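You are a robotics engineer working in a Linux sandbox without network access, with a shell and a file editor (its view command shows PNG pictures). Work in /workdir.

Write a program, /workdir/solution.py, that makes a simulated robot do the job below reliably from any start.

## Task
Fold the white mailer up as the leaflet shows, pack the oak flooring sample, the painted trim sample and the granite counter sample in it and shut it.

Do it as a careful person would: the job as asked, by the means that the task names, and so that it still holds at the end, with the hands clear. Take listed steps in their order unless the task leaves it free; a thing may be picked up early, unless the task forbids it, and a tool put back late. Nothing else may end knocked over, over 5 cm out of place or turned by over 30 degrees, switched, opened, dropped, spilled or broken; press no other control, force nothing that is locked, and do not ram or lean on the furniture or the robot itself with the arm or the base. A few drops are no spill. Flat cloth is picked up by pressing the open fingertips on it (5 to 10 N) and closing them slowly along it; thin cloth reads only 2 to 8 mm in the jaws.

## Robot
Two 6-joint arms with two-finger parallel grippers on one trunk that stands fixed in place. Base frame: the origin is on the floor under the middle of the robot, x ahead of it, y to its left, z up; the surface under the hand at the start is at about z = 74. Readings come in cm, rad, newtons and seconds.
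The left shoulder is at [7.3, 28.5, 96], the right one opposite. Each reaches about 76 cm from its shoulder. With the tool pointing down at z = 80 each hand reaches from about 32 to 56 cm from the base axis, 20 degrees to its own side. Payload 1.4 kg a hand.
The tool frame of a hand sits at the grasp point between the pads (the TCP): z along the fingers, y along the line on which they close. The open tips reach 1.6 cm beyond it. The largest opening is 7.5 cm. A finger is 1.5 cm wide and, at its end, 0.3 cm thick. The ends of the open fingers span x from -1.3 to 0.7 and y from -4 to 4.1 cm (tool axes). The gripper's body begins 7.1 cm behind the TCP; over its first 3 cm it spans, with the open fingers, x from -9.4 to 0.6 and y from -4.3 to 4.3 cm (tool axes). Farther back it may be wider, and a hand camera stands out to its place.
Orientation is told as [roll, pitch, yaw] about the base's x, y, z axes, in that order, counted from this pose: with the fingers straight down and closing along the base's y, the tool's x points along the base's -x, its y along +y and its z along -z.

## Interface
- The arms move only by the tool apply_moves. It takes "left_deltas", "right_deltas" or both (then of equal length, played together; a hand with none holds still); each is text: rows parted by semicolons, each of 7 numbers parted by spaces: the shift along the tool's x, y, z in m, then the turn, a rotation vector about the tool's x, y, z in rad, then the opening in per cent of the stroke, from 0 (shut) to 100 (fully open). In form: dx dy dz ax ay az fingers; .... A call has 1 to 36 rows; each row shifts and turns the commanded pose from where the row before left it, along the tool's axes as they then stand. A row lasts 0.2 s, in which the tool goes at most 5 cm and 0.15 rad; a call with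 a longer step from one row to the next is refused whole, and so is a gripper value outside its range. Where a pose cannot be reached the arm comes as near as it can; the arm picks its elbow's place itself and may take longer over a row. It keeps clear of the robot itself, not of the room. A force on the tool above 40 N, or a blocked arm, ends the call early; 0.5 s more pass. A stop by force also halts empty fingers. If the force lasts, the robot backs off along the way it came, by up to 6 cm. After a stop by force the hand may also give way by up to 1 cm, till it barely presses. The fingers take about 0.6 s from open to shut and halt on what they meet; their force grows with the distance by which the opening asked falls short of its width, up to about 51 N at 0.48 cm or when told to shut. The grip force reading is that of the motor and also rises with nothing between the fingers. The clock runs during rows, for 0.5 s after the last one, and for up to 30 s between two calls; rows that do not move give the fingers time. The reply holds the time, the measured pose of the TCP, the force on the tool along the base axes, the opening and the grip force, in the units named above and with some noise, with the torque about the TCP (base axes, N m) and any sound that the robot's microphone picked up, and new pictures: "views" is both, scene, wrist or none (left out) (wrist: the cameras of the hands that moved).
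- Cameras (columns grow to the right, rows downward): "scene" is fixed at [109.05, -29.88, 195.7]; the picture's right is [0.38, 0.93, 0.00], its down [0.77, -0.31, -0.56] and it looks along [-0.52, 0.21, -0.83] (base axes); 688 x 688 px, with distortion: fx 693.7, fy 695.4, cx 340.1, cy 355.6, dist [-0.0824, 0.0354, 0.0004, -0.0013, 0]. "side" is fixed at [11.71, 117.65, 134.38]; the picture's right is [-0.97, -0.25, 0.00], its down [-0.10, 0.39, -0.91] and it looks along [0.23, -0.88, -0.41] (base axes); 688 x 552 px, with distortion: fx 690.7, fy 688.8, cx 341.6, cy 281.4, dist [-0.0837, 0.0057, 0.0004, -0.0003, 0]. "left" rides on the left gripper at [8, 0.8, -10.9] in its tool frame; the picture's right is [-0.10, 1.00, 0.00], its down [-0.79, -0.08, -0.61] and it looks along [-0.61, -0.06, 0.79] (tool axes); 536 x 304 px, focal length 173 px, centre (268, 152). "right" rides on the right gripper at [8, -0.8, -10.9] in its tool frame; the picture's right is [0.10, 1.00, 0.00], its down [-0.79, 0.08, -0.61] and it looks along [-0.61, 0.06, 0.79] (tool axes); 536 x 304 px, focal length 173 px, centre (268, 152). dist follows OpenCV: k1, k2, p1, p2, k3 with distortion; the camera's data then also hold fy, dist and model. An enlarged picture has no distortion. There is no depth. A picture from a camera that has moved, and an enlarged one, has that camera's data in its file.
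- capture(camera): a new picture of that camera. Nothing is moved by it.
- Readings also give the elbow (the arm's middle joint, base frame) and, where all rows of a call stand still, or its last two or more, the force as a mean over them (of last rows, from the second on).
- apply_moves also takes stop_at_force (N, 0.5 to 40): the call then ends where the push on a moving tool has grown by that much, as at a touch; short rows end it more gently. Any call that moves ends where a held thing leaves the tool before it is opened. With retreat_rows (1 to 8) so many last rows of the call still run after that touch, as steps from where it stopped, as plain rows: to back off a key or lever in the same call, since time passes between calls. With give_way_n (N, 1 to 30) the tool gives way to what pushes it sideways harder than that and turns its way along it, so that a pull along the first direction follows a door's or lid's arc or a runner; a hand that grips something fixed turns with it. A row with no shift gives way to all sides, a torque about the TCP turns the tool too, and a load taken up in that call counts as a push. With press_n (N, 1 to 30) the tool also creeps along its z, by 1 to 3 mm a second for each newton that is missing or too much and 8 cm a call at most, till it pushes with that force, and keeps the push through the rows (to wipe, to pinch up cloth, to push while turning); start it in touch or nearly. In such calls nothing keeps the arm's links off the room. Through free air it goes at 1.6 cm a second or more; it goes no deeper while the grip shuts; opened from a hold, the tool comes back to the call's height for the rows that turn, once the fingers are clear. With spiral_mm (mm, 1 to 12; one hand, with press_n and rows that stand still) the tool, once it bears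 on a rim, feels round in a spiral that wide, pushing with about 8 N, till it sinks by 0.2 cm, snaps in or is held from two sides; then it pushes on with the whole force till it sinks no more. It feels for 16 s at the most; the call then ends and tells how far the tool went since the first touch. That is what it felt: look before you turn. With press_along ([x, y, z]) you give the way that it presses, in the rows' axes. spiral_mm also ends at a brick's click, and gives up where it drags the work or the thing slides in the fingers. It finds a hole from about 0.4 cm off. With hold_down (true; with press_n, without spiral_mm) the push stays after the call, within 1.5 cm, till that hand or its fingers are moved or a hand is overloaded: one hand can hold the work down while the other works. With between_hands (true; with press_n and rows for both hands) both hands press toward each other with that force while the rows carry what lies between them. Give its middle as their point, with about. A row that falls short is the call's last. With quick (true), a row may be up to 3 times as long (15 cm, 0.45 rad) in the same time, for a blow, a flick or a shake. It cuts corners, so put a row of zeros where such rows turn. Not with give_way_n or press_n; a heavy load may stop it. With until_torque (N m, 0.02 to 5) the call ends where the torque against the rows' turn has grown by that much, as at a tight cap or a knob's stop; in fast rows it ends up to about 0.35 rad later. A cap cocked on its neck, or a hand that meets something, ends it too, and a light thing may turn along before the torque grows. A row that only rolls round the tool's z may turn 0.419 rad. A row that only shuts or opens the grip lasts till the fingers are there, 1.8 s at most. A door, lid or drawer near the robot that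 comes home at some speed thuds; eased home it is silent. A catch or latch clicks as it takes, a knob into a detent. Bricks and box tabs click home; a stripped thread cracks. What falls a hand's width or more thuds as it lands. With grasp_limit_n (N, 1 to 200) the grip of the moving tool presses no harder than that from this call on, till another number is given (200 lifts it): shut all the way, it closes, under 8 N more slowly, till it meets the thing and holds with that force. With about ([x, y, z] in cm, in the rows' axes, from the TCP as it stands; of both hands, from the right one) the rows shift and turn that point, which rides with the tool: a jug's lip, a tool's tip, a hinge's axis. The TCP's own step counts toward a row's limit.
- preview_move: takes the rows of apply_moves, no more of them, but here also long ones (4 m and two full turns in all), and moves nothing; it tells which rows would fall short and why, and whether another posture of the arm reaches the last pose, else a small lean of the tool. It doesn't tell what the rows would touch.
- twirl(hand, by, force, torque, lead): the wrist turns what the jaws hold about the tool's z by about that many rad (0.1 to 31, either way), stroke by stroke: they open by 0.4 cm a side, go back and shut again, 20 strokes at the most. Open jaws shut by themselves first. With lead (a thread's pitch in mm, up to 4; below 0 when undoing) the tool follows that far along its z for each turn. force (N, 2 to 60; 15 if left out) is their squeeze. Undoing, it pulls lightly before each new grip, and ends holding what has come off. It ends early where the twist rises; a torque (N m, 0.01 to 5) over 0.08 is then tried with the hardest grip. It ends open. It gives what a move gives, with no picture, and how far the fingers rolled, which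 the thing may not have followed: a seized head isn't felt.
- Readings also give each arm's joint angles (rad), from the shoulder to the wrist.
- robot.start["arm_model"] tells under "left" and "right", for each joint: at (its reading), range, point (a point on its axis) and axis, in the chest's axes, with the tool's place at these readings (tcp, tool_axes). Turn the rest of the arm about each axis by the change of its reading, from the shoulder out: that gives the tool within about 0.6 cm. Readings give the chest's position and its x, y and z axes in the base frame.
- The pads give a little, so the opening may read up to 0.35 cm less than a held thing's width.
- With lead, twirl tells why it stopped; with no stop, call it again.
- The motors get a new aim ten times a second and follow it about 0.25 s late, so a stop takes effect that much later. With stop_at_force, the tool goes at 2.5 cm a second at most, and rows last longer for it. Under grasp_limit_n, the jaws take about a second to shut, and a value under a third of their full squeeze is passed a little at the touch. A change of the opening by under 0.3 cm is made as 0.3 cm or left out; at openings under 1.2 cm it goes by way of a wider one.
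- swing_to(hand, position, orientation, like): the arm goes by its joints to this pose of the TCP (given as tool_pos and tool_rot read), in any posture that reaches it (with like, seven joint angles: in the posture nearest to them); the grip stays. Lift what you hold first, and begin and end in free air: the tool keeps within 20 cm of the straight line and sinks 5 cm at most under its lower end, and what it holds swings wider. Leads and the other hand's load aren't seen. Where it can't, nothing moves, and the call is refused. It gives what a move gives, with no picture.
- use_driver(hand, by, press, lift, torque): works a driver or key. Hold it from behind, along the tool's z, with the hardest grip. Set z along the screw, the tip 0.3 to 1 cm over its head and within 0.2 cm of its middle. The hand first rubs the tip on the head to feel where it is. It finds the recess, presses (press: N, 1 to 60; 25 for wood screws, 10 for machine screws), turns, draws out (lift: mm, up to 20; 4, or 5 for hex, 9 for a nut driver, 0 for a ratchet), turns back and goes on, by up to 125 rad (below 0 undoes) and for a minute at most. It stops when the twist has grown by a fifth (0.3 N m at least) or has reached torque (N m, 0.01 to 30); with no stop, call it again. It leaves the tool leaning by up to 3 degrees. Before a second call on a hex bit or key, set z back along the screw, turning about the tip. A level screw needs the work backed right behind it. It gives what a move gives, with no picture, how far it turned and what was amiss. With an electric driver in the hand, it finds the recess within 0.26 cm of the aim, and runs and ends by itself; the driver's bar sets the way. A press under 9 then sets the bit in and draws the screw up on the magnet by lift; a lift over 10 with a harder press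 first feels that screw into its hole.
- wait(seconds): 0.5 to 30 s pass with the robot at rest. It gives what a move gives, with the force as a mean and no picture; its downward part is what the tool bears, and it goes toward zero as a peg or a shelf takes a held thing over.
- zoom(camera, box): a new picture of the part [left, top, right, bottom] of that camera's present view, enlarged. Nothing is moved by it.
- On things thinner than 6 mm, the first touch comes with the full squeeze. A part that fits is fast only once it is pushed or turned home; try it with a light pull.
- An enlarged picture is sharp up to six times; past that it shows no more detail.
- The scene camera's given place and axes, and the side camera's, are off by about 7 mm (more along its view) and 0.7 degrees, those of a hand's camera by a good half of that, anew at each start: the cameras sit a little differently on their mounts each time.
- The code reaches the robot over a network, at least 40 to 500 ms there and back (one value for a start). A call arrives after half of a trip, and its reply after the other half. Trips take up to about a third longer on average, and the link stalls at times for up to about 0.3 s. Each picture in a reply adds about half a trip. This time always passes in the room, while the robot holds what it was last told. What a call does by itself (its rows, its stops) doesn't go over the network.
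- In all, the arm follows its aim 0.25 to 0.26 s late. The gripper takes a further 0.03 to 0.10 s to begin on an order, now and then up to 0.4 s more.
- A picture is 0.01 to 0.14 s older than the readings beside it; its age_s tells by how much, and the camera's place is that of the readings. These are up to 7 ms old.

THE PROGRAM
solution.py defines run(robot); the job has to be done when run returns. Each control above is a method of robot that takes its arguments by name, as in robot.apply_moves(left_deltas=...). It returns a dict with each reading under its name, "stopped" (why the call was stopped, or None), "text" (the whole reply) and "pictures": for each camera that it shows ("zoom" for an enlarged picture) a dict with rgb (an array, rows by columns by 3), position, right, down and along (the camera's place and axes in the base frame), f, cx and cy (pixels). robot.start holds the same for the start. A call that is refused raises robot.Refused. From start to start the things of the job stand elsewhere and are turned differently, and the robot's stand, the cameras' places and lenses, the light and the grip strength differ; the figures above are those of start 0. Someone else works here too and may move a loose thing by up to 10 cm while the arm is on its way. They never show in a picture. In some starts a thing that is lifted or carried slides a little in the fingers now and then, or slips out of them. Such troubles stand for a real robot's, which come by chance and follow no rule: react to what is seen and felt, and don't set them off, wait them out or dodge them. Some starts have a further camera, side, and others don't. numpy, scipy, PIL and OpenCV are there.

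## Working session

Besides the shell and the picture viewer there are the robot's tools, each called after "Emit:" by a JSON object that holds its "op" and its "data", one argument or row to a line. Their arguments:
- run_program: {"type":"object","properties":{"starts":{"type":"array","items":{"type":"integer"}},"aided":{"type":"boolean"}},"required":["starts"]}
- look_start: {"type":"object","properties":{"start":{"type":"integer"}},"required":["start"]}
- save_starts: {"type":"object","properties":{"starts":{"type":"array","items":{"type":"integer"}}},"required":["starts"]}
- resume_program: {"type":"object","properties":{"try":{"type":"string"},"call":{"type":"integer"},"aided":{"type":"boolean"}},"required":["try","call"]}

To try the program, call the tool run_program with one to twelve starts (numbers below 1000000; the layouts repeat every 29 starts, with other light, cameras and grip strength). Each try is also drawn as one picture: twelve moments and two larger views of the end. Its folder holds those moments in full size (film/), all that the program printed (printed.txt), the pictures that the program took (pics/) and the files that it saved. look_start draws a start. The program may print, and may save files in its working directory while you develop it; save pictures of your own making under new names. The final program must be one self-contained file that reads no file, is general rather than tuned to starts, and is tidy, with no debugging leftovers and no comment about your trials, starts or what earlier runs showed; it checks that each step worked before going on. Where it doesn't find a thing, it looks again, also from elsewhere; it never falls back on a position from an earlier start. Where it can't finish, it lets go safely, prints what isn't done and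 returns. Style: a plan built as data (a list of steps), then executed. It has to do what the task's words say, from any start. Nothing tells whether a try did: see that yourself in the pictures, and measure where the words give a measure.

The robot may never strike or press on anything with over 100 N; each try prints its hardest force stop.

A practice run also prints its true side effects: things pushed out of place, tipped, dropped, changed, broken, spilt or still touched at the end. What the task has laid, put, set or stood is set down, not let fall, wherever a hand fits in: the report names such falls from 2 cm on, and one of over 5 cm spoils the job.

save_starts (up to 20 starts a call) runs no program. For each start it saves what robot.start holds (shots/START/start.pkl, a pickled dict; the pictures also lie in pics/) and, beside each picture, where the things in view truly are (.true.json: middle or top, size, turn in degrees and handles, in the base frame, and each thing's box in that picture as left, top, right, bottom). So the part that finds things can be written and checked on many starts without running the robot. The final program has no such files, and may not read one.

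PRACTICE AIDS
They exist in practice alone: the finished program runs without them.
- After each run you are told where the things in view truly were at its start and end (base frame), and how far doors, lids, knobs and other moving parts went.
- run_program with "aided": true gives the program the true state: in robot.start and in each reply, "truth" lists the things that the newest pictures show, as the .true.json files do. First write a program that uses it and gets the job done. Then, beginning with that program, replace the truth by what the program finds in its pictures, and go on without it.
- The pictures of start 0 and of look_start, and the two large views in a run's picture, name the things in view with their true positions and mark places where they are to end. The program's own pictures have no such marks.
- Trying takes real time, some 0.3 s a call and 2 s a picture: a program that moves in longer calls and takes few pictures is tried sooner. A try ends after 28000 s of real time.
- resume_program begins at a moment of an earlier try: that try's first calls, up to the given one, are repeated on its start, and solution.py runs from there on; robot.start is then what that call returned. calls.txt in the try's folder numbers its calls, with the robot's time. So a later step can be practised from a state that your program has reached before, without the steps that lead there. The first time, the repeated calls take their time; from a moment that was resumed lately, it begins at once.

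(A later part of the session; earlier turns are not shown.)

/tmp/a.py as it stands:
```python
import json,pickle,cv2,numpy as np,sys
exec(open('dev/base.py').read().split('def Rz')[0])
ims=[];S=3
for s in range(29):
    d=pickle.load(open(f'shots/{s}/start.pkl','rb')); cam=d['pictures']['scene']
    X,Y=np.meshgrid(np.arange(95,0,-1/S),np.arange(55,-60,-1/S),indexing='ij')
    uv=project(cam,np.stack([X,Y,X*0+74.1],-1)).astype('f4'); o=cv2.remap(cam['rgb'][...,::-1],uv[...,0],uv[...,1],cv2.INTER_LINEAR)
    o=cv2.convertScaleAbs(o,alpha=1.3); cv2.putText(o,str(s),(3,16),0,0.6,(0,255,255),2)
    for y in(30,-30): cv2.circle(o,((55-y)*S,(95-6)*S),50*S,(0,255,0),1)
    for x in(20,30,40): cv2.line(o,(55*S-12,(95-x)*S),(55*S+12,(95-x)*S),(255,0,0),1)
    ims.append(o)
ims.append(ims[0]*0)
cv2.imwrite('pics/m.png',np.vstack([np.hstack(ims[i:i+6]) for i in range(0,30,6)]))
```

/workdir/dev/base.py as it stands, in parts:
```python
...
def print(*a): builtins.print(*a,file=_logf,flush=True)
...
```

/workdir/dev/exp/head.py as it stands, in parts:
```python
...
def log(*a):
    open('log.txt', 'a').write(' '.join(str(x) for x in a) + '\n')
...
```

Emit:
{"op": "run_program", "data": {
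  "starts": [24,28,9,25],
  "aided": true
}}

```text
start 24: the program ran to its end; ended at 381 s after 251 calls; force stops 0; side effects: sample box is still touched; picture: runs/021_start24/film.png
truly, at the start (base frame, cm): white mailer middle [41.0, 3.7, 74.1], turned -91.0 degrees; oak flooring sample middle [59.3, 35.6, 74.8], turned -178.0 degrees; white mailer inside top [41.4, 3.7, 74.3], turned -91.0 degrees; painted trim sample middle [62.5, -27.6, 74.8], turned 48.0 degrees; granite counter sample middle [37.4, -31.6, 74.8], turned -91.0 degrees; white mailer right front ear middle [32.0, -7.5, 74.1], turned to -0.0 degrees (shut 90.0, open 0.0); white mailer right wall top middle [40.7, -13.0, 74.1], turned to 0.0 degrees (shut 90.0, open 0.0); white mailer right inner wall middle [40.7, -16.9, 74.1], turned to 0.0 degrees (shut 90.0, open 0.0); white mailer right outer wall middle [40.8, -9.2, 74.1], turned to -0.0 degrees (shut 90.0, open 0.0); white mailer front wall middle [32.0, 3.9, 74.1], turned to 0.0 degrees (shut 90.0, open 0.0); white mailer left front ear middle [32.3, 15.3, 74.1], turned to -0.0 degrees (shut 90.0, open 0.0); white mailer right back ear middle [49.6, -7.8, 74.1], turned to 0.0 degrees (shut 90.0, open 0.0); white mailer left outer wall middle [41.1, 16.6, 74.1], turned to -0.0 degrees (shut 90.0, open 0.0); white mailer left wall top middle [41.2, 20.5, 74.1], turned to 0.0 degrees (shut 90.0, open 0.0); white mailer left inner wall middle [41.2, 24.3, 74.1], turned to 0.0 degrees (shut 90.0, open 0.0); white mailer back wall middle [49.9, 3.6, 74.1], turned to -0.0 degrees (shut 90.0, open 0.0)
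truly, at the end (base frame, cm): white mailer middle [42.6, 1.5, 74.1], turned -69.0 degrees; oak flooring sample middle [59.3, 35.6, 74.8], turned -178.0 degrees; white mailer inside top [43.0, 1.7, 74.3], turned -69.0 degrees; painted trim sample middle [62.5, -27.6, 74.8], turned 48.0 degrees; granite counter sample middle [37.4, -31.6, 74.8], turned -91.0 degrees; white mailer back wall middle [51.0, 4.7, 74.1], turned to 0.0 degrees (shut 90.0, open 0.0); white mailer right back ear middle [54.9, -5.9, 74.2], turned to 0.1 degrees (shut 90.0, open 0.0); white mailer right outer wall middle [47.3, -10.5, 74.2], turned to 0.0 degrees (shut 90.0, open 0.0); white mailer right wall top middle [48.7, -14.1, 74.3], turned to 24.1 degrees (shut 90.0, open 0.0); white mailer front wall middle [34.3, -1.7, 74.2], turned to 0.0 degrees (shut 90.0, open 0.0); white mailer right front ear middle [38.5, -12.3, 74.2], turned to 0.0 degrees (shut 90.0, open 0.0); white mailer left inner wall middle [35.4, 20.3, 76.0], turned to 7.1 degrees (shut 90.0, open 0.0); white mailer right inner wall middle [49.8, -17.1, 76.4], turned to 10.1 degrees (shut 90.0, open 0.0); white mailer right lid wing middle [63.0, -2.2, 74.2], turned to 0.0 degrees (shut 90.0, open 0.0); white mailer lid middle [59.2, 7.9, 74.2], turned to -0.0 degrees (shut 90.0, open 0.0); white mailer left wall top middle [36.6, 17.2, 74.3], turned to 20.0 degrees (shut 90.0, open 0.0)
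truly, parts that move: white mailer right front ear turns from 90 (shut) to 0 (open) degrees: -0 at the start, -0 to -0 on the way, 0 at the end; white mailer right wall top turns from 90 (shut) to 0 (open) degrees: 0 at the start, -0.2 to 54 on the way, 24.1 at the end; white mailer right inner wall turns from 90 (shut) to 0 (open) degrees: 0 at the start, -0.1 to 28.9 on the way, 10.1 at the end; white mailer right outer wall turns from 90 (shut) to 0 (open) degrees: -0 at the start, -0 to 3.5 on the way, 0 at the end; white mailer front wall turns from 90 (shut) to 0 (open) degrees: 0 at the start, 0 to 1.1 on the way, 0 at the end; white mailer left front ear turns from 90 (shut) to 0 (open) degrees: -0 at the start, -0 to -0 on the way, 0 at the end; white mailer right back ear turns from 90 (shut) to 0 (open) degrees: 0 at the start, 0 to 0.1 on the way, 0.1 at the end; white mailer left outer wall turns from 90 (shut) to 0 (open) degrees: -0 at the start, -0 to 4.5 on the way, 4.5 at the end

start 28: the program ran to its end; ended at 254 s after 181 calls; force stops 1, the hardest at 40 N; side effects: none; picture: runs/021_start28/film.png
truly, at the start (base frame, cm): white mailer middle [34.7, -6.1, 74.1], turned -115.0 degrees; oak flooring sample middle [43.5, 27.8, 74.8], turned -19.0 degrees; white mailer inside top [35.1, -6.2, 74.3], turned -115.0 degrees; painted trim sample middle [48.1, -52.7, 74.8], turned -165.0 degrees; granite counter sample middle [55.3, -31.8, 74.8], turned 76.0 degrees; white mailer front wall middle [26.6, -2.3, 74.1], turned to 0.0 degrees (shut 90.0, open 0.0); white mailer right back ear middle [37.9, -20.1, 74.1], turned to 0.0 degrees (shut 90.0, open 0.0); white mailer left front ear middle [31.4, 8.0,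 74.1], turned to -0.0 degrees (shut 90.0, open 0.0); white mailer right lid wing middle [46.3, -23.3, 74.1], turned to 0.0 degrees (shut 90.0, open 0.0); white mailer right wall top middle [27.7, -21.3, 74.1], turned to 0.0 degrees (shut 90.0, open 0.0); white mailer right outer wall middle [29.3, -17.8, 74.1], turned to -0.0 degrees (shut 90.0, open 0.0); white mailer right inner wall middle [26.1, -24.8, 74.1], turned to 0.0 degrees (shut 90.0, open 0.0); white mailer left outer wall middle [40.1, 5.7, 74.1], turned to -0.0 degrees (shut 90.0, open 0.0); white mailer left wall top middle [41.7, 9.2, 74.1], turned to 0.0 degrees (shut 90.0, open 0.0); white mailer right front ear middle [21.9, -12.7, 74.1], turned to -0.0 degrees (shut 90.0, open 0.0); white mailer back wall middle [42.8, -9.8, 74.1], turned to -0.0 degrees (shut 90.0, open 0.0)
truly, at the end (base frame, cm): white mailer middle [33.8, -4.3, 74.2], turned -107.0 degrees; oak flooring sample middle [43.5, 27.8, 74.8], turned -19.0 degrees; white mailer inside top [34.2, -4.5, 74.3], turned -107.0 degrees; painted trim sample middle [48.1, -52.7, 74.8], turned -165.0 degrees; granite counter sample middle [55.3, -31.8, 74.8], turned 76.0 degrees; white mailer front wall middle [25.3, -1.7, 74.2], turned to 0.0 degrees (shut 90.0, open 0.0); white mailer left outer wall middle [37.7, 8.0, 74.2], turned to -0.0 degrees (shut 90.0, open 0.0); white mailer right front ear middle [22.0, -12.6, 74.2], turned to 0.0 degrees (shut 90.0, open 0.0); white mailer left back ear middle [45.6, 3.9, 74.2], turned to 0.0 degrees (shut 90.0, open 0.0); white mailer left wall top middle [38.8, 11.7, 74.2], turned to 0.9 degrees (shut 90.0, open 0.0); white mailer left front ear middle [28.8, 9.2, 74.2], turned to 0.0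 degrees (shut 90.0, open 0.0); white mailer back wall middle [42.4, -7.0, 74.2], turned to -0.0 degrees (shut 90.0, open 0.0); white mailer left inner wall middle [40.0, 15.3, 74.3], turned to 1.0 degrees (shut 90.0, open 0.0); white mailer right outer wall middle [29.9, -16.6, 74.2], turned to 0.0 degrees (shut 90.0, open 0.0); white mailer left lid wing middle [53.9, 0.7, 74.2], turned to 0.0 degrees (shut 90.0, open 0.0); white mailer right wall top middle [28.8, -20.4, 74.2], turned to -0.1 degrees (shut 90.0, open 0.0)
truly, parts that move: white mailer front wall turns from 90 (shut) to 0 (open) degrees: 0 at the start, 0 to 0 on the way, 0 at the end; white mailer right back ear turns from 90 (shut) to 0 (open) degrees: 0 at the start, 0 to 0 on the way, 0 at the end; white mailer left front ear turns from 90 (shut) to 0 (open) degrees: -0 at the start, -0 to -0 on the way, 0 at the end; white mailer right lid wing turns from 90 (shut) to 0 (open) degrees: 0 at the start, 0 to 0 on the way, 0 at the end; white mailer right wall top turns from 90 (shut) to 0 (open) degrees: 0 at the start, -0.1 to 3.3 on the way, -0.1 at the end; white mailer right outer wall turns from 90 (shut) to 0 (open) degrees: -0 at the start, -0 to 3.7 on the way, 0 at the end; white mailer right inner wall turns from 90 (shut) to 0 (open) degrees: 0 at the start, 0 to 3 on the way, 0.1 at the end; white mailer left outer wall turns from 90 (shut) to 0 (open) degrees: -0 at the start, -0 to 2 on the way, -0 at the end

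start 9: the program ran to its end; ended at 204 s after 170 calls; force stops 0; side effects: sample box is still touched; picture: runs/021_start9/film.png
truly, at the start (base frame, cm): white mailer middle [42.3, -3.1, 74.1], turned -82.0 degrees; oak flooring sample middle [51.6, 42.6, 74.8], turned 155.0 degrees; white mailer inside top [42.7, -3.1, 74.3], turned -82.0 degrees; painted trim sample middle [63.4, -22.9, 74.8], turned -78.0 degrees; granite counter sample middle [66.3, -35.2, 74.8], turned -69.0 degrees; white mailer right front ear middle [35.1, -15.6, 74.1], turned to -0.0 degrees (shut 90.0, open 0.0); white mailer right wall top middle [44.5, -19.7, 74.1], turned to 0.0 degrees (shut 90.0, open 0.0); white mailer left front ear middle [32.0, 7.0, 74.1], turned to -0.0 degrees (shut 90.0, open 0.0); white mailer right inner wall middle [45.0, -23.5, 74.1], turned to 0.0 degrees (shut 90.0, open 0.0); white mailer right outer wall middle [44.0, -15.9, 74.1], turned to -0.0 degrees (shut 90.0, open 0.0); white mailer left wall top middle [40.0, 13.5, 74.1], turned to 0.0 degrees (shut 90.0, open 0.0); white mailer left inner wall middle [39.5, 17.3, 74.1], turned to 0.0 degrees (shut 90.0, open 0.0); white mailer left outer wall middle [40.6, 9.7, 74.1], turned to -0.0 degrees (shut 90.0, open 0.0); white mailer front wall middle [33.4, -4.3, 74.1], turned to -0.0 degrees (shut 90.0, open 0.0); white mailer right back ear middle [52.5, -13.2, 74.1], turned to 0.0 degrees (shut 90.0, open 0.0); white mailer left back ear middle [49.5, 9.4, 74.1], turned to 0.0 degrees (shut 90.0, open 0.0)
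truly, at the end (base frame, cm): white mailer middle [41.8, -3.7, 74.1], turned -80.0 degrees; oak flooring sample middle [51.6, 42.6, 74.8], turned 155.0 degrees; white mailer inside top [42.2, -3.6, 74.3], turned -80.0 degrees; painted trim sample middle [63.4, -22.9, 74.8], turned -78.0 degrees; granite counter sample middle [66.3, -35.2, 74.8], turned -69.0 degrees; white mailer left back ear middle [48.4, 9.1, 74.2], turned to 0.0 degrees (shut 90.0, open 0.0); white mailer left outer wall middle [39.5, 9.0, 74.2], turned to 0.1 degrees (shut 90.0, open 0.0); white mailer back wall middle [50.6, -2.1, 74.2], turned to 0.0 degrees (shut 90.0, open 0.0); white mailer front wall middle [33.0, -5.2, 74.2], turned to 0.0 degrees (shut 90.0, open 0.0); white mailer right outer wall middle [44.1, -16.4, 74.2], turned to 0.4 degrees (shut 90.0, open 0.0); white mailer right front ear middle [35.1, -16.4, 74.2], turned to 0.0 degrees (shut 90.0, open 0.0); white mailer left wall top middle [38.8, 12.8, 74.2], turned to 1.0 degrees (shut 90.0, open 0.0); white mailer left front ear middle [31.1, 6.0, 74.2], turned to 0.0 degrees (shut 90.0, open 0.0); white mailer right back ear middle [52.5, -13.3, 74.2], turned to 0.0 degrees (shut 90.0, open 0.0); white mailer right wall top middle [44.8, -20.2, 74.2], turned to 1.1 degrees (shut 90.0, open 0.0); white mailer left lid wing middle [57.3, 10.1, 74.2], turned to 0.0 degrees (shut 90.0, open 0.0)
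truly, parts that move: white mailer right front ear turns from 90 (shut) to 0 (open) degrees: -0 at the start, -0 to -0 on the way, 0 at the end; white mailer right wall top turns from 90 (shut) to 0 (open) degrees: 0 at the start, -0.1 to 1.9 on the way, 1.1 at the end; white mailer left front ear turns from 90 (shut) to 0 (open) degrees: -0 at the start, -0 to -0 on the way, 0 at the end; white mailer right inner wall turns from 90 (shut) to 0 (open) degrees: 0 at the start, 0 to 1.7 on the way, 0.9 at the end; white mailer right outer wall turns from 90 (shut) to 0 (open) degrees: -0 at the start, -0 to 2.2 on the way, 0.4 at the end; white mailer left wall top turns from 90 (shut) to 0 (open) degrees: 0 at the start, -0.1 to 11.5 on the way, 1 at the end; white mailer left inner wall turns from 90 (shut) to 0 (open) degrees: 0 at the start, 0 to 11.5 on the way, 1.1 at the end; white mailer left outer wall turns from 90 (shut) to 0 (open) degrees: -0 at the start, -0 to 3.1 on the way, 0.1 at the end

start 25: the program ran to its end; ended at 305 s after 249 calls; force stops 0; side effects: sample box is still touched; picture: runs/021_start25/film.png
truly, at the start (base frame, cm): white mailer middle [39.4, 3.9, 74.1], turned -99.0 degrees; oak flooring sample middle [41.2, 39.4, 74.8], turned 143.0 degrees; white mailer inside top [39.8, 3.9, 74.3], turned -99.0 degrees; painted trim sample middle [52.7, -32.2, 74.8], turned 8.0 degrees; granite counter sample middle [55.7, -18.2, 74.8], turned 105.0 degrees; white mailer left front ear middle [32.4, 16.5, 74.1], turned to -0.0 degrees (shut 90.0, open 0.0); white mailer front wall middle [30.6, 5.2, 74.1], turned to 0.0 degrees (shut 90.0, open 0.0); white mailer left outer wall middle [41.3, 16.7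, 74.1], turned to -0.0 degrees (shut 90.0, open 0.0); white mailer left wall top middle [41.9, 20.5, 74.1], turned to 0.0 degrees (shut 90.0, open 0.0); white mailer left inner wall middle [42.5, 24.3, 74.1], turned to 0.0 degrees (shut 90.0, open 0.0); white mailer right front ear middle [29.0, -6.0, 74.1], turned to -0.0 degrees (shut 90.0, open 0.0); white mailer left back ear middle [49.8, 13.9, 74.1], turned to 0.0 degrees (shut 90.0, open 0.0); white mailer back wall middle [48.3, 2.6, 74.1], turned to -0.0 degrees (shut 90.0, open 0.0); white mailer right outer wall middle [37.5, -8.8, 74.1], turned to -0.0 degrees (shut 90.0, open 0.0); white mailer right wall top middle [36.9, -12.7, 74.1], turned to 0.0 degrees (shut 90.0, open 0.0); white mailer right back ear middle [46.4, -8.7, 74.1], turned to 0.0 degrees (shut 90.0, open 0.0)
truly, at the end (base frame, cm): white mailer middle [38.7, 3.1, 74.1], turned -86.0 degrees; oak flooring sample middle [41.2, 39.4, 74.8], turned 143.0 degrees; white mailer inside top [39.1, 3.1, 74.3], turned -86.0 degrees; painted trim sample middle [52.7, -32.2, 74.8], turned 8.0 degrees; granite counter sample middle [55.7, -18.2, 74.8], turned 105.0 degrees; white mailer right back ear middle [48.2, -7.7, 74.4], turned to 6.8 degrees (shut 90.0, open 0.0); white mailer right outer wall middle [39.5, -9.8, 74.2], turned to 0.2 degrees (shut 90.0, open 0.0); white mailer back wall middle [47.7, 3.7, 74.2], turned to 0.0 degrees (shut 90.0, open 0.0); white mailer right wall top middle [39.8, -13.6, 74.3], turned to 17.2 degrees (shut 90.0, open 0.0); white mailer right front ear middle [30.7, -8.8, 74.2], turned to 0.0 degrees (shut 90.0, open 0.0); white mailer right inner wall middle [40.0, -17.1, 75.8], turned to 6.4 degrees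 (shut 90.0, open 0.0); white mailer front wall middle [29.8, 2.5, 74.2], turned to 0.0 degrees (shut 90.0, open 0.0); white mailer right lid wing middle [57.1, -6.6, 74.2], turned to 0.0 degrees (shut 90.0, open 0.0); white mailer left inner wall middle [37.5, 23.4, 75.7], turned to 6.9 degrees (shut 90.0, open 0.0); white mailer lid middle [56.5, 4.2, 74.2], turned to -0.0 degrees (shut 90.0, open 0.0); white mailer left wall top middle [37.7, 19.8, 74.3], turned to 16.1 degrees (shut 90.0, open 0.0)
truly, parts that move: white mailer left front ear turns from 90 (shut) to 0 (open) degrees: -0 at the start, -0 to 0.1 on the way, 0 at the end; white mailer front wall turns from 90 (shut) to 0 (open) degrees: 0 at the start, 0 to 0.9 on the way, 0 at the end; white mailer left outer wall turns from 90 (shut) to 0 (open) degrees: -0 at the start, -0 to 10.4 on the way, 8.3 at the end; white mailer left wall top turns from 90 (shut) to 0 (open) degrees: 0 at the start, -0.1 to 43.4 on the way, 16.1 at the end; white mailer left inner wall turns from 90 (shut) to 0 (open) degrees: 0 at the start, 0 to 25 on the way, 6.9 at the end; white mailer right front ear turns from 90 (shut) to 0 (open) degrees: -0 at the start, -0 to -0 on the way, 0 at the end; white mailer left back ear turns from 90 (shut) to 0 (open) degrees: 0 at the start, 0 to 74.7 on the way, 35.5 at the end; white mailer back wall turns from 90 (shut) to 0 (open) degrees: -0 at the start, -0 to -0 on the way, 0 at the end
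```

```bash
cd /workdir; python3 - <<'E'
import re,collections
T=collections.defaultdict(list)
for s in (24,25,28,9):
    for l in open(f'runs/021_start{s}/log.txt'):
        if l.startswith('TROUBLE'): print(s,l[:150].strip())
        if not l.startswith('T '): continue
        m=re.match(r'T (\w) (\w+) bank (\S+) rows (\S+) press (\S+) lean (\S+) down (\S+) top (\S+) \| h0 (\S+) tip (\S+) h (\S+) later (\S+) d \[(.*?)\] p0 \[(.*?)\]',l)
        g=m.groups(); p0=[float(x) for x in g[13].split()]; d=[float(x) for x in g[12].split()]
        T[(g[1],g[7],int(g[2]),g[3],g[4],g[5],g[6])].append('%d%s %.1f>%.1f/%.1f(%.1f)'%(s,g[0],float(g[9]),float(g[10]),float(g[11]),(p0[1]-23.8 if g[1]=='inner' else p0[1]-13.85 if g[1]=='ear' else -12.46-p0[0])))
for k in sorted(T): print(*k,'|',' '.join(T[k]))
E
```

```text
25 TROUBLE (-1, 'front', 0, 5, 8, 0) Trouble('the right hand fell short')
28 TROUBLE (-1, 'inner', 40, 2, 8, 0) Trouble('stopped in row 8 (right hand): the force on the tool passed its limit at 40 N (the readings are from after
28 TROUBLE (-1, 'inner', 11, 2, 8, 15) Trouble('the right hand fell short')
28 TROUBLE (-1, 'front', 5, 2, 8, 0, 1.5) Trouble('the right hand fell short')
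28 TROUBLE (-1, 'front', 20, 2, 8, 0, 1.5) Trouble("stopped in row 4 (right hand): the arm was blocked (arm near the robot's body); the commanded pose is
28 TROUBLE (-1, 'front', 11, 1, 8, 0) Trouble("stopped in row 5 (right hand): the arm was blocked (arm near the robot's body); the commanded pose is now
28 TROUBLE (-1, 'front', 0, 5, 8, 0) Trouble('the right hand fell short')
9 TROUBLE (-1, 'front', 0, 1, 8, 0) Trouble('the right hand fell short')
ear 80 8 4 8 0 4 | 24r 2.5>0.0/0.0(-0.9) 24l 4.6>0.5/0.5(-0.3) 25r 4.3>0.6/0.6(-0.4) 25l 5.0>4.7/2.8(-0.2)
front 70 8 4 8 0 2 | 24r 6.2>-0.0/-0.0(-4.1) 25r 6.6>-0.0/-0.0(0.1)
front None 0 1 8 0 4 | 24r 1.7>0.1/0.1(-0.5) 25r 1.7>-0.0/-0.0(-0.9)
front None 0 5 8 0 4 | 24r 2.5>0.0/0.0(-0.1)
front None 5 2 8 0 1.5 | 24r 2.2>0.1/0.1(-0.6) 25r 1.9>-0.0/-0.0(0.2)
front None 11 1 8 0 4 | 24r 2.2>-0.0/-0.0(0.3) 25r 0.4>0.1/0.1(-0.7)
front None 11 5 8 0 4 | 24r 3.3>-0.0/-0.0(-0.3) 25r 0.4>-0.0/-0.0(0.3)
front None 20 2 8 0 1.5 | 24r 0.1>0.1/0.1(1.4) 25r 0.5>-0.0/-0.0(0.2)
inner 80 8 4 8 0 4 | 24r 7.1>7.3/4.1(-0.1) 24l 6.7>7.6/4.3(-0.3) 25r 7.2>8.2/5.0(-0.2) 25l 7.0>8.1/4.8(-0.1)
inner None 0 1 8 0 4 | 24l 1.0>-0.0/-0.0(-2.3) 24r 1.0>-0.0/-0.0(-2.1) 25l 1.2>-0.0/-0.0(-2.1) 25r 0.8>-0.0/-0.0(-1.3) 28l 0.7>0.5/0.5(-0.6) 28r 1.3>-0.0/-0.0(-1.2) 9l 1.5>1.5/1.5(-0.1) 9r 0.5>-0.0/-0.0(-1.3)
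inner None 0 5 8 0 4 | 24l 1.6>-0.0/-0.0(-2.4) 24r 0.8>-0.0/-0.0(-1.2) 25l 1.1>-0.0/-0.0(-1.0) 25r 1.0>-0.0/-0.0(-1.3) 28l 1.4>0.2/0.2(-0.7) 28r 1.4>-0.0/-0.0(-1.3) 9l 1.6>-0.0/-0.0(-1.4) 9r 0.9>-0.0/-0.0(-1.2)
inner None 11 1 8 0 4 | 24l 1.1>1.0/1.0(-0.2) 24r 1.3>1.2/1.2(0.0) 25l 0.6>0.8/0.8(-0.1) 25r 1.1>1.0/1.0(-0.2) 28l 0.5>0.5/0.5(-0.6) 28r 1.1>1.1/1.1(-0.1) 9l 1.2>1.4/1.4(-0.1) 9r 1.0>0.8/0.8(-0.4)
inner None 11 2 4 0 2 | 24l 1.0>1.2/1.2(-0.1) 24r 0.6>1.0/1.0(0.1) 25l 0.7>1.1/1.1(-0.1) 25r 0.8>1.1/1.1(-0.1) 28l 0.6>0.7/0.7(-0.4) 28r 1.3>1.6/1.6(-0.1) 9l 1.4>1.3/1.4(0.1) 9r 0.8>0.7/0.7(-0.2)
inner None 11 2 8 0 1.5 | 24l 0.7>1.1/1.1(-0.3) 24r 1.0>1.4/1.4(0.0) 25l 0.8>0.8/0.8(-0.2) 25r 1.0>0.9/0.9(-0.2) 28l 0.5>0.6/0.6(-0.6) 28r 0.9>1.2/1.2(-0.1) 9l 1.4>1.5/1.5(-0.1) 9r 0.5>0.7/0.7(-0.4)
inner None 11 2 8 15 4 | 24l 0.9>1.3/1.3(-0.1) 24r 1.1>1.4/1.4(0.1) 25l 0.8>0.9/0.9(-0.2) 25r 0.9>1.3/1.3(-0.3) 28l 1.0>1.2/1.3(-0.6) 9l 1.2>1.3/1.3(-0.1) 9r 0.6>0.6/0.6(0.0)
inner None 11 5 8 0 4 | 24l 0.7>0.8/0.8(-0.2) 24r 0.8>1.3/1.3(-0.1) 25l 0.8>1.1/1.1(-0.2) 25r 0.6>1.0/1.0(-0.3) 28l 0.9>1.0/1.0(-0.6) 28r 1.2>1.2/1.2(-0.1) 9l 1.4>1.8/1.8(0.0) 9r 0.7>0.8/0.8(-0.4)
inner None 25 1 8 0 4 | 24l 0.7>1.0/1.0(-0.3) 24r 1.5>0.3/0.3(-0.1) 25l 0.7>0.7/0.7(-0.3) 25r 0.5>0.8/0.8(-0.4) 28l 1.4>0.1/0.1(-0.4) 28r 1.1>1.4/1.4(-0.3) 9l 1.1>1.1/1.1(-0.2) 9r 0.6>0.8/0.8(-0.4)
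inner None 25 5 8 0 4 | 24l 0.8>0.7/0.7(-0.2) 24r 1.0>1.3/1.3(-0.1) 25l 0.9>1.2/1.2(-0.3) 25r 0.6>0.9/0.9(-0.3) 28l 1.4>0.2/0.2(-0.5) 28r 1.2>1.4/1.4(-0.3) 9l 1.0>1.2/1.2(-0.2) 9r 0.7>0.9/0.9(-0.4)
inner None 40 2 8 0 4 | 24l 1.1>2.4/2.4(-0.7) 24r 1.1>2.5/2.5(-0.9) 25l 1.4>4.5/4.5(-1.5) 25r 2.0>-0.0/-0.0(-0.3) 28l 1.8>0.0/0.0(-0.5) 9l 1.5>2.8/2.8(-1.2) 9r 0.5>0.4/0.4(-0.4)
```

```bash
cd /workdir
cd dev; cp src/50_steps.py st/50_steps_v20.py; cp src/40_hands.py st/40_hands_v20.py; grep -n "def crease" -A22 st/40_hands_v18.py; cat a.py; sed -n 1,200p sim.py | cut -c1-260
```

```text
126:    def crease(self, side, hinge, flat, normal, radius, turn, start, end, dwell, force, overlap=0, bear=0):
127-        """Keys that push a flap round its hinge with the shut fingers, keep it there and let it come back.
128-
129-        While the flap is too low for the tips to get under it, its edge lies `overlap` up the fingers.
130-        """
131-        def key(angle, push, pace=1.4):
132-            ray, onward = cos(angle) * flat + sin(angle) * normal, cos(angle) * normal - sin(angle) * flat
133-            at = hinge + radius * ray - 0.6 * onward
134-            if overlap and turn[:, 2] @ onward < 0:
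135-                at = at + overlap * (ray + turn[:, 2])
136-            return self.key(side, at, turn, push=push * onward, pace=pace)
137-
138-        keys = [key(angle, force) for angle in np.linspace(start, end, 2 + int((end - start) / 20))]
139-        return keys + [keys[-1]._replace(push=keys[-1].push - bear * Z)] * round(dwell / 0.2) + [key(end - 20, 0), key(end - 40, 0)]
140-
141-
from t import *
box=eval(sys.argv[1]) if len(sys.argv)>1 else (37,-2,0)
J,r=job(box=box,edge=16 if box[0]<36 else 26)
for st in [('lift_back_ear',1),('fold_back_ear',1),('lift_inner_wall',1),('lift_back_ear',-1),('fold_back_ear',-1),('lift_inner_wall',-1)]: do(J,*st)
keep(J,'ears%d'%box[0])
"""My own rough stand-in for the robot and the blank, for planning motions."""
import sys,os; sys.path.insert(0,os.path.dirname(__file__))
import numpy as np, mujoco, cv2, pickle
from scipy.spatial.transform import Rotation as Rot
from scipy.spatial import ConvexHull
from blank import PANELS,CARD
from kin import Kin
R0=np.diag([-1.,1,-1]); rv=lambda v:Rot.from_rotvec(v).as_matrix(); logr=lambda R:Rot.from_matrix(R).as_rotvec()
KP=np.array([70,69,63,15.7,12.8,11.2]); KD=np.array([5,5,5,1.2,1.1,.9]); FR=np.array([.3,.7,.65,.14,.12,.07])
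HANDS=('left','right'); SIDE={'left':1,'right':-1}
S=lambda v:' '.join('%.6f'%(x/100) for x in np.ravel(v))
def boxv(x0,x1,y0,y1,z0,z1): return np.array([(x,y,z) for x in(x0,x1) for y in(y0,y1) for z in(z0,z1)],float)
def cyl(a,b,r,n=10):
    a,b=np.array(a,float),np.array(b,float); d=(b-a)/np.linalg.norm(b-a); u=np.cross(d,[.3,.5,.81]); u/=np.linalg.norm(u); v=np.cross(d,u)
    return np.array([p+r*(u*np.cos(t)+v*np.sin(t)) for p in(a,b) for t in np.arange(n)*2*np.pi/n])
SAMPLES={'oak flooring sample':((10,5.4,1.6),.06,(120,62,38)),'painted trim sample':((9,5.4,1.6),.045,(110,140,105)),'granite counter sample':((7.6,5,1.6),.164,(110,100,95))}
GRIPS=('bearL','bearR')
class World:
    def __init__(s,box,samples,edge=26.,mu_card=.4,mu_pad=1.,mu_fin=1.,mu_table=.35):
        s.meshes={}; s.col={}; 
        def G(name,v,col,attr=''):
            s.meshes[name]=np.array(v,float); s.col[name]=col; return '<geom name="%s" type="mesh" mesh="%s" %s/>'%(name,name,attr)
        def arm(h):
            k=h[0]; bit,oth=(2,4) if k=='l' else (4,2); A='contype="%d" conaffinity="1" friction="%.2f .003 .0001" priority="2" mass="%%g"'%(bit,mu_fin); D=(45,45,48)
            J=lambda i,ax:'<joint name="%s%d" axis="%s" armature="%g" damping="%g" frictionloss="%g" solreffriction="0.005 1" solimpfriction="0.99 0.999 0.001"/>'%(k,i,ax,.03 if i<3 else .004,KD[i],FR[i])
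            fing=''
            for sg,f in((1,'p'),(-1,'n')):
                M=lambda v:np.array(v,float)*[1,sg,1]; th=lambda z:.3+(1.6-z)*.29
                sec=lambda z,x0,y0=.06:[(x0,y0,z),(.55,y0,z),(x0,th(z)*.6,z),(.55,th(z),z)]
                fing+='<body name="%s%s" gravcomp="1"><joint name="%s%s" type="slide" axis="0 %d 0" range="0 .0375" armature="1.5" damping="120" solreflimit=".004 1"/>'%(k,f,k,f,sg)
                fing+=G(k+f+'pad',M([(x,y,z) for y in(0,.1) for x,z in((-.6,1.6),(.55,1.6),(.55,-3),(-2.4,-3),(-2.4,-.3))]),D,(A%.005).replace('%.2f .003'%mu_fin,'%.2f .003'%mu_pad)+' condim="4"')
                fing+=G(k+f+'blade',M(sec(1.6,-.6)+sec(-2.4,-4.8)+sec(-4.4,-6.8)),D,A%.03)
                fing+=G(k+f+'web',M([(x,y,z) for y in(.06,1.3) for x,z in((-4.8,-2.4),(-9.4,-4.4),(-4.8,-4.4))]),D,A%.01)
                fing+=G(k+f+'base',M(boxv(-9.4,.6,.06,2.1,-5.6,-4.4)),D,A%.03)+'</body>'
            hand=G(k+'rail',boxv(-9.4,.6,-4.3,4.3,-7.8,-5.65),D,A%.2)+G(k+'barrel',cyl((-4.43,0,-7.8),(-4.43,0,-13.5),2.9),D,A%.25)+G(k+'motor',boxv(-9.4,-7.3,-1.4,1.4,-11,-7.8),D,A%.03)
            hand+=G(k+'mast',boxv(-1.6,8.4,-.45+.4*SIDE[h],.45+.4*SIDE[h],-12.6,-11.7),D,A%.01)+G(k+'cam',boxv(-1,1,-1,1,-1,1)@rv([0,.66,0])+[8.65,.85*SIDE[h],-11.75],D,A%.02)
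            e=Kin.L2*np.array([-np.sin(Kin.BEND),0,np.cos(Kin.BEND)])
            return ('<body name="%sb0" pos="%s" gravcomp="1">'%(k,S([6,30*SIDE[h],96]))+J(0,'0 0 1')+G(k+'sh',cyl((2,-3,0),(2,3,0),3.4),D,A%.5)+
              '<body pos="%s" gravcomp="1">'%S([2,0,0])+J(1,'0 1 0')+G(k+'up',cyl((0,0,0),(0,0,Kin.L1),3),(200,200,205),A%1)+
              '<body pos="%s" gravcomp="1">'%S([0,0,Kin.L1])+J(2,'0 1 0')+G(k+'fore',cyl((-6,0,2),e,2.7),(200,200,205),A%.8)+G(k+'elb',cyl((0,-3.5,0),(0,3.5,0),3.4),D,A%.2)+
              '<body pos="%s" gravcomp="1">'%S(e)+J(3,'0 1 0')+G(k+'w1',cyl((0,-3.3,0),(0,3.3,0),3),D,A%.3)+G(k+'w2',cyl((2.9,0,Kin.L3),(7,0,Kin.L3),3),D,A%.1)+G(k+'w3',boxv(2,5,-2,2,0,Kin.L3),D,A%.1)+
              '<body pos="%s" gravcomp="1">'%S([0,0,Kin.L3])+J(4,'1 0 0')+G(k+'w4',cyl((0,0,-2.5),(0,0,3.1),2.9),D,A%.3)+
              '<body name="%stool" pos="%s" gravcomp="1">'%(k,S(Kin.TOOL))+J(5,'0 0 1').replace('<joint','<joint pos="%s"'%S(-Kin.TOOL))+hand+fing+'</body>'*6)
        s.len={}
        def panel(n,o0):
            par,o,ax,poly=PANELS[n]; o=np.array([*o,0.]); p=np.array(poly,float)
            x='<body name="%s" pos="%s">'%(n,S(o-o0))
            if par is None: x='<body name="floor" pos="%s" euler="0 0 %g"><joint type="free" name="floor" armature=".002"/>'%(S([box[0],box[1],74+CARD/2]),np.radians(box[2]))
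            else:
                a=np.array(ax,float); on=p[np.abs((p-o[:2])@[-a[1],a[0]])<1e-3]@a; s.len[n]=on.max()-on.min()
                x+='<joint name="%s" axis="%g %g 0" range="-2 %g" armature="%g" damping="%g" stiffness="1" solreflimit=".004 1" solimplimit=".99 .999 .001"/>'%(n,*ax,2.47 if n=='front' else 3.002,2e-5*s.len[n],6e-4*s.len[n])
            if 'ear' in n: p[:,0]=np.sign(p[:,0])*np.maximum(np.abs(p[:,0]),np.where(np.abs(p[:,1])>9.1,5.75,5.75)+.25)
            x+=G(n,[(a-o[0],b-o[1],z) for a,b in p for z in(-CARD/2,CARD/2)],(215,200,180),'density="160" contype="1" conaffinity="7" friction="%g .001 .0001"'%mu_card)
            return x+''.join(panel(c,o) for c in PANELS if PANELS[c][0]==n)+'</body>'
        body=arm('left')+arm('right')+panel('floor',np.zeros(3))
        for n,(x,y,yaw,*z) in samples.items():
            d,m,c=SAMPLES[n]; k=n.split()[0]; body+='<body name="%s" pos="%s" euler="0 0 %g"><freejoint name="%s"/>'%(k,S([x,y,74.8+sum(z)]),np.radians(yaw),k)+G(k,boxv(-1,1,-1,1,-1,1)*d/2,c,'mass="%g" contype="1" conaffinity="7" friction=".45 .002 .0001"'%m)+
        st='<geom name="table" type="box" pos="%s" size="%s" contype="1" conaffinity="7" priority="1" friction="%g .001 .0001"/>'%(S([edge+45,-5,72]),S([45,62,2]),mu_table); s.meshes['table']=boxv(-45,45,-62,62,-2,2); s.col['table']=(205,145,80)
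        st+=G('beam',boxv(-5,13,-38,38,85,91.5),(30,30,33),'contype="1" conaffinity="1"')+G('leaflet',[(edge+47+dx+t,y,z) for dx,z in((0,74),(9,100)) for t in(0,.5) for y in(0,45)],(220,215,205),'contype="1" conaffinity="7"')
        ex=''.join('<exclude body1="%s" body2="%s"/>'%(a+k,b+k) for k in'LR' for a,b in(('outer','inner'),))+''.join('<exclude body1="floor" body2="inner%s"/>'%k for k in 'LR')
        xml='<mujoco><compiler angle="radian"/><option timestep=".002" integrator="implicitfast" cone="elliptic" impratio="20"><flag multiccd="enable"/></option><default><geom solref=".005 1" solimp=".99 .999 .0003"/></default><asset>'+''.join('<mesh name="%s"
        s.m=m=mujoco.MjModel.from_xml_string(xml); s.d=mujoco.MjData(m); s.faces={}
        for n,v in s.meshes.items():
            h=ConvexHull(v); F={}
            for e,t in zip(h.equations,h.simplices): F.setdefault(tuple(np.round(e,3)),set()).update(t)
            out=[]
            for e,idx in F.items():
                p=v[list(idx)]; c=p.mean(0); u=(p[0]-c); w=np.cross(e[:3],u); out.append((np.array(e[:3]),p[np.argsort(np.arctan2((p-c)@w,(p-c)@u))]))
            s.faces[n]=out
    def pose(s,n):
        g=s.m.geom(n)
        if n=='table': return s.d.geom_xpos[g.id]*100,np.eye(3)
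        b=g.bodyid[0]; return s.d.xpos[b]*100,s.d.xmat[b].reshape(3,3)
    def draw(s,pos,C,f,W,H,cx=None,cy=None,lines=True):
        cx=W/2 if cx is None else cx; cy=H/2 if cy is None else cy
        im=np.zeros((H,W,3),'u1'); im[:]=(120,100,85); zb=np.zeros((H,W),'f4'); L=np.array([.35,.25,.9])
        for n,F in s.faces.items():
            p,R=s.pose(n); A=C.T@R; t=C.T@(p-pos)
            for nr,v in F:
                q=v@A.T+t; nc=A@nr; d=nc@q[0]
                if d>=-1e-4 or q[:,2].max()<1.5: continue
                if q[:,2].min()<1.5:
                    o=[]
                    for a,b in zip(q,np.roll(q,-1,0)):
                        if a[2]>=1.5: o.append(a)
                        if (a[2]-1.5)*(b[2]-1.5)<0: o.append(a+(b-a)*(1.5-a[2])/(b[2]-a[2]))
                    q=np.array(o)
                u=q[:,:2]/q[:,2:]*f+[cx,cy]; x0,y0=np.maximum(np.floor(u.min(0)),0).astype(int); x1,y1=np.minimum(np.ceil(u.max(0))+1,[W,H]).astype(int)
                if x1<=x0 or y1<=y0: continue
                mk=np.zeros((y1-y0,x1-x0),'u1'); pts=np.round((u-[x0,y0])*16).astype('i4'); cv2.fillConvexPoly(mk,pts,1,8,4)
                if lines: cv2.polylines(mk,[pts],True,2,1,8,4)
                iz=(nc[0]*(np.arange(x0,x1)-cx)[None]/f+nc[1]*(np.arange(y0,y1)-cy)[:,None]/f+nc[2])/d; iz=np.minimum(iz,1/q[:,2].min())
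                k=(mk>0)&(iz>zb[y0:y1,x0:x1]); zb[y0:y1,x0:x1][k]=iz[k]; c=np.array(s.col[n],float)
                if n in PANELS and abs(nr[2])<.5: c=np.array([95.,65,40])
                if lines and c[0]<50: c=c*2.2 if n[0]=='l' else c*[2.6,2,2]
                c=c*(.62+.38*((R@nr)@L))
                im[y0:y1,x0:x1][k]=c; im[y0:y1,x0:x1][k&(mk==2)]=c*.55
        return im
class Refused(Exception): pass
class Robot:
    Refused=Refused
    def __init__(s,box=(38,0,0),samples=None,edge=26.,seed=0,err=0.,crease=.75,pics=False,**kw):
        if samples is None: samples={'oak flooring sample':(48,36,30),'painted trim sample':(52,-35,100),'granite counter sample':(38,-38,10)}
        s.w=World(box,samples,edge,**kw); s.m,s.d=m,d=s.w.m,s.w.d; i=m.joint('floor').dofadr[0]; m.dof_armature[i:i+3]=.15; m.dof_armature[i+3:i+6]=.001; mujoco.mj_setConst(m,d); s.rng=rng=np.random.default_rng(seed); s.K={h:Kin(SIDE[h]) for h in HANDS}; s.nam
        s.qi={h:np.array([m.joint(h[0]+str(i)).qposadr[0] for i in range(6)]) for h in HANDS}; s.vi={h:np.array([m.joint(h[0]+str(i)).dofadr[0] for i in range(6)]) for h in HANDS}
        s.fq={h:[m.joint(h[0]+f).qposadr[0] for f in'pn'] for h in HANDS}; s.fv={h:[m.joint(h[0]+f).dofadr[0] for f in'pn'] for h in HANDS}
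        s.off={h:err*rng.normal(size=6)*np.radians([.3,.3,.4,.8,.6,.8]) for h in HANDS}; s.mount={h:(err*rng.normal(size=3)*.2,err*rng.normal(size=3)*.004) for h in HANDS}
        s.cmd={'left':(np.array([27,0.,95]),R0),'right':(np.array([27,-28.,99]),R0)}; s.aim={h:s.K[h].ik(*s.cmd[h])[0] for h in HANDS}; s.servo={h:s.aim[h].copy() for h in HANDS}
        s.g={h:7.5 for h in HANDS}; s.gs=dict(s.g); s.lim={h:35. for h in HANDS}
        for h in HANDS: d.qpos[s.qi[h]]=s.aim[h]+s.off[h]; d.qpos[s.fq[h]]=.0375
        s.cn=list(s.w.len); s.cj=np.array([m.joint(n).id for n in s.cn]); s.cq=m.jnt_qposadr[s.cj]; s.cl=np.array([s.w.len[n] for n in s.cn]); n=len(s.cn)
        s.org=np.zeros(n); s.sg=np.ones(n); s.set=np.zeros(n); s.emax=np.zeros(n); s.Mc=crease; s.locked=set(); s.sounds=[]; s.film=[]; s.every=0; s.hits={}; s.near={}; s.calls=0
        s.own={h:[m.geom(g).id for g in s.w.meshes if g[0]==h[0] and m.geom(g).contype[0] in(2,4) and g[1:] not in('sh','up','elb','ppad','npad')] for h in HANDS}
        mujoco.mj_forward(m,d); s.tick(10); s.start=s.reply('both')
    STATE='cmd aim servo g gs lim org sg set emax locked'.split()
    def save(s): return pickle.dumps(({k:getattr(s,k) for k in s.STATE},s.d.qpos.copy(),s.d.time))
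    def load(s,b):
        a,q,t=pickle.loads(b); s.__dict__.update(a); s.d.qpos[:]=q; s.d.time=t; mujoco.mj_forward(s.m,s.d); s.tick(2)
    def angles(s): return dict(zip(s.cn,np.degrees(s.d.qpos[s.cq])))
    def tick(s,n=1):
        m,d=s.m,s.d
        for _ in range(n):
            th=np.degrees(d.qpos[s.cq]); rest=s.org+s.sg*s.set; fl=s.sg*(th-rest)<-8; s.org[fl]=rest[fl]; s.sg[fl]*=-1; s.set[fl]=0
            e=s.sg*(th-s.org); s.set=np.where(e>8,np.maximum(s.set,np.minimum(.5*e-1,e-8)),s.set); s.set+=np.where((e>8)&(s.set<.6*e),(.6*e-s.set)*.02/4,0); s.emax=np.maximum(s.emax,np.abs(th))
            k=s.Mc*s.cl/np.maximum(10,.5*s.emax)*57.3/100; rest=s.org+s.sg*s.set; A=dict(zip(s.cn,th))
            for c in'LR':
                if c not in s.locked and A['outer'+c]>82 and A['top'+c]+A['inner'+c]+A['outer'+c]>265 and A['top'+c]>75: s.locked.add(c); s.sounds.append('a click')
                if c in s.locked:
                    for n in('outer','top','inner'): i=s.cn.index(n+c); k[i]=4; rest[i]=90
            m.jnt_stiffness[s.cj]=k; m.qpos_spring[s.cq]=np.radians(rest)
            for h in HANDS: s.servo[h]+=(s.aim[h]-s.servo[h])*.14; s.gs[h]+=np.clip(s.g[h]-s.gs[h],-.25,.25)
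            for h in HANDS:
                w=d.qpos[s.fq[h]].sum()*100
                for n in GRIPS:
                    e=m.equality(h[0]+n).id
                    if s.gs[h]>.4: d.eq_active[e]=0
                    elif not d.eq_active[e] and .2<w<.4 and s.gs[h]<.01 and s.lim[h]>20:
                        T=s.touching()
                        if T.get((h[0]+'ppad',n),0)>10 and T.get((h[0]+'npad',n),0)>10:
                            a,b=m.body(h[0]+'tool').id,m.body(n).id; Ra,Rb=d.xmat[a].reshape(3,3),d.xmat[b].reshape(3,3)
                            m.eq_data[e,:3]=Rb.T@(d.xpos[a]-d.xpos[b]); m.eq_data[e,3:6]=0; m.eq_data[e,6:10]=np.roll(Rot.from_matrix(Ra.T@Rb).as_quat(),1); d.eq_active[e]=1
            welded={h:any(d.eq_active[m.equality(h[0]+n).id] for n in GRIPS) for h in HANDS}
            for _ in range(5):
                for h in HANDS:
                    d.qfrc_applied[s.vi[h]]=KP*(s.servo[h]+s.off[h]-d.qpos[s.qi[h]]); w=d.qpos[s.fq[h]].sum()*100
                    d.qfrc_applied[s.fv[h]]=np.clip(106*(s.gs[h]-w-(.5 if s.gs[h]<.01 else 0)),-(3 if welded[h] else s.lim[h]),51)
                mujoco.mj_step(m,d,2)
            if s.every and int(d.time/s.every)!=int((d.time-.02)/s.every): s.snap()
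    def snap(s,tag=''): s.film.append((s.d.time,tag,s.d.qpos.copy()))
    def touching(s):
        out={}; f=np.zeros(6)
        for i,c in enumerate(s.d.contact):
            a,b=(s.m.geom(g).name for g in c.geom); ra,rb=(s.m.geom_contype[g]>1 for g in c.geom)
            if ra or rb or 'leaflet' in(a,b) or 'beam' in(a,b):
                mujoco.mj_contactForce(s.m,s.d,i,f); k=(a,b) if ra else (b,a); out[k]=out.get(k,0)+f[0]
        return out
    def gap(s,moving=HANDS):
        '''smallest gaps: hand-hand, hand-elbow, hand-beam; a moving arm at its commanded pose, the other as it stands'''
        best={'hh':(6,'',''),'el':(16,'',''),'beam':(6,'','')}; B=s.m.geom('beam').id; X=s.d.geom_xpos; rb=s.m.geom_rbound; q0=s.d.qpos.copy()
        for h in (*moving,None):
            s.d.qpos[:]=q0
            if h: s.d.qpos[s.qi[h]]=s.aim[h]
            mujoco.mj_kinematics(s.m,s.d)
            P=[('hh',a,b) for a in s.own['left'] for b in s.own['right']]+[('beam',a,B) for k in HANDS for a in s.own[k]]+[('el',a,s.m.geom(o+n).id) for k,o in zip(HANDS,'rl') for a in s.own[k] for n in('up','elb') if s.m.geom(a).name[1:]!='fore']
            for lo,k,a,b in sorted((((X[a][0]-rb[a])*100-13 if b==B else (np.linalg.norm(X[a]-X[b])-rb[a]-rb[b])*100),k,a,b) for k,a,b in P):
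                if lo<best[k][0]:
                    x=s.dist(s.m.geom(a).name,s.m.geom(b).name)
                    if x<best[k][0]: best[k]=(float(round(x,1)),s.m.geom(a).name,s.m.geom(b).name)
        return best
    def dist(s,a,b):
        from scipy.optimize import nnls
        A,B=(s.w.meshes[n]@s.w.pose(n)[1].T+s.w.pose(n)[0] for n in(a,b)); c=A.mean(0); M=np.vstack([np.hstack([(A-c).T,(c-B).T]),1e3*np.r_[np.ones(len(A)),np.zeros(len(B))],1e3*np.r_[np.zeros(len(A)),np.ones(len(B))]])
        return nnls(M,np.array([0,0,0,1e3,1e3]))[1]
    def read(s,h): q=s.d.qpos[s.qi[h]]-s.off[h]; return q,*s.K[h].fk(q)
    def force(s,h):
        q,p,R=s.read(h); J=s.K[h].jac(q,p); J[:3]/=100; t=KP*(s.servo[h]-q)-KD*s.d.qvel[s.vi[h]]; return -np.linalg.solve(J@J.T+1e-4*np.eye(6),J@t)
    def truth(s):
        p,R=s.w.pose('floor'); T=[{'name':'white mailer','centre':list(p),'yaw':np.degrees(np.arctan2(R[1,0],R[0,0]))-90,'tilt':np.degrees(np.arccos(min(1,R[2,2])))}]
        N={'fear':'front ear','bear':'back ear','outer':'outer wall','top':'wall top','inner':'inner wall','wing':'lid wing','front':'front wall','back':'back wall','lid':'lid','tuck':'tuck flap'}
        for n,a in s.angles().items(): T.append({'name':'white mailer '+(N[n] if n in N else {'L':'left ','R':'right '}[n[-1]]+N[n[:-1]]),'now':a})
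        for n in s.names: p,R=s.w.pose(n.split()[0]); T.append({'name':n,'centre':list(p),'yaw':np.degrees(np.arctan2(R[1,0],R[0,0])),'size':SAMPLES[n][0]})
        return T
    def camera(s,name):
        if name in HANDS:
            k=SIDE[name]; c=np.array([8,.8*k,-10.9]); C=np.array([[-.1*k,1,0],[-.79,-.08*k,-.61],[-.61,-.06*k,.79]]).T; C=Rot.from_matrix(C).as_matrix()
            _,p,R=s.read(name); pt,Rt=s.w.pose(name[0]+'rail'); dp,dr=s.mount[name]; nom=(p+R@c,R@C); tr=(pt+Rt@(c+dp),Rt@rv(dr)@C); f,W,H=173,536,304
        else:
            pos=np.array([20,95,140.]); al=np.array([40,0,74])-pos; al/=np.linalg.norm(al); r=np.cross(al,[0,0,1]); r/=np.linalg.norm(r); nom=tr=(pos,np.c_[r,np.cross(al,r),al]); f,W,H=690,688,552
        return nom,tr,f,W,H
    def picture(s,name,box=None):
        nom,tr,f,W,H=s.camera(name); cx,cy=W/2,H/2
        if box is not None: k=min(W/(box[2]-box[0]),H/(box[3]-box[1])); f*=k; cx=(cx-box[0])*k; cy=(cy-box[1])*k; W,H=int((box[2]-box[0])*k),int((box[3]-box[1])*k)
        rgb=cv2.resize(s.w.draw(*tr,2*f,2*W,2*H,2*cx+.5,2*cy+.5,False),(W,H),interpolation=cv2.INTER_AREA) if s.pics else np.zeros((H,W,3),'u1')
        return dict(rgb=rgb,position=nom[0],right=nom[1][:,0],down=nom[1][:,1],along=nom[1][:,2],f=f,cx=cx,cy=cy)
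    def reply(s,views=None,stopped=None,**ex):
        s.calls+=1; r={'t':round(s.d.time,1),'stopped':stopped,'text':' '.join(s.sounds)+''.join('\n%s: %s short by 0.3 cm'%x for x in ex.items()),'pictures':{},'truth':s.truth(),**ex}; s.sounds=[]
        for h in HANDS:
            q,p,R=s.read(h); F=s.force(h); k=-SIDE[h]; w=s.d.qpos[s.fq[h]].sum()*100
            r.update({h+'_tool_pos':list(np.round(p,2)),h+'_tool_rot':list(Rot.from_matrix(R@R0).as_euler('xyz')),h+'_force':[round(float(x),1) for x in F[:3]],h+'_wrist_torque':list(F[3:]),h+'_gripper_width':round(float(w),2),h+'_gripper_force':float(abs(s.d.
        for c in{'both':('scene','side','left','right'),'scene':('scene','side'),'wrist':HANDS}.get(views,()): r['pictures'][c]=s.picture(c)
```

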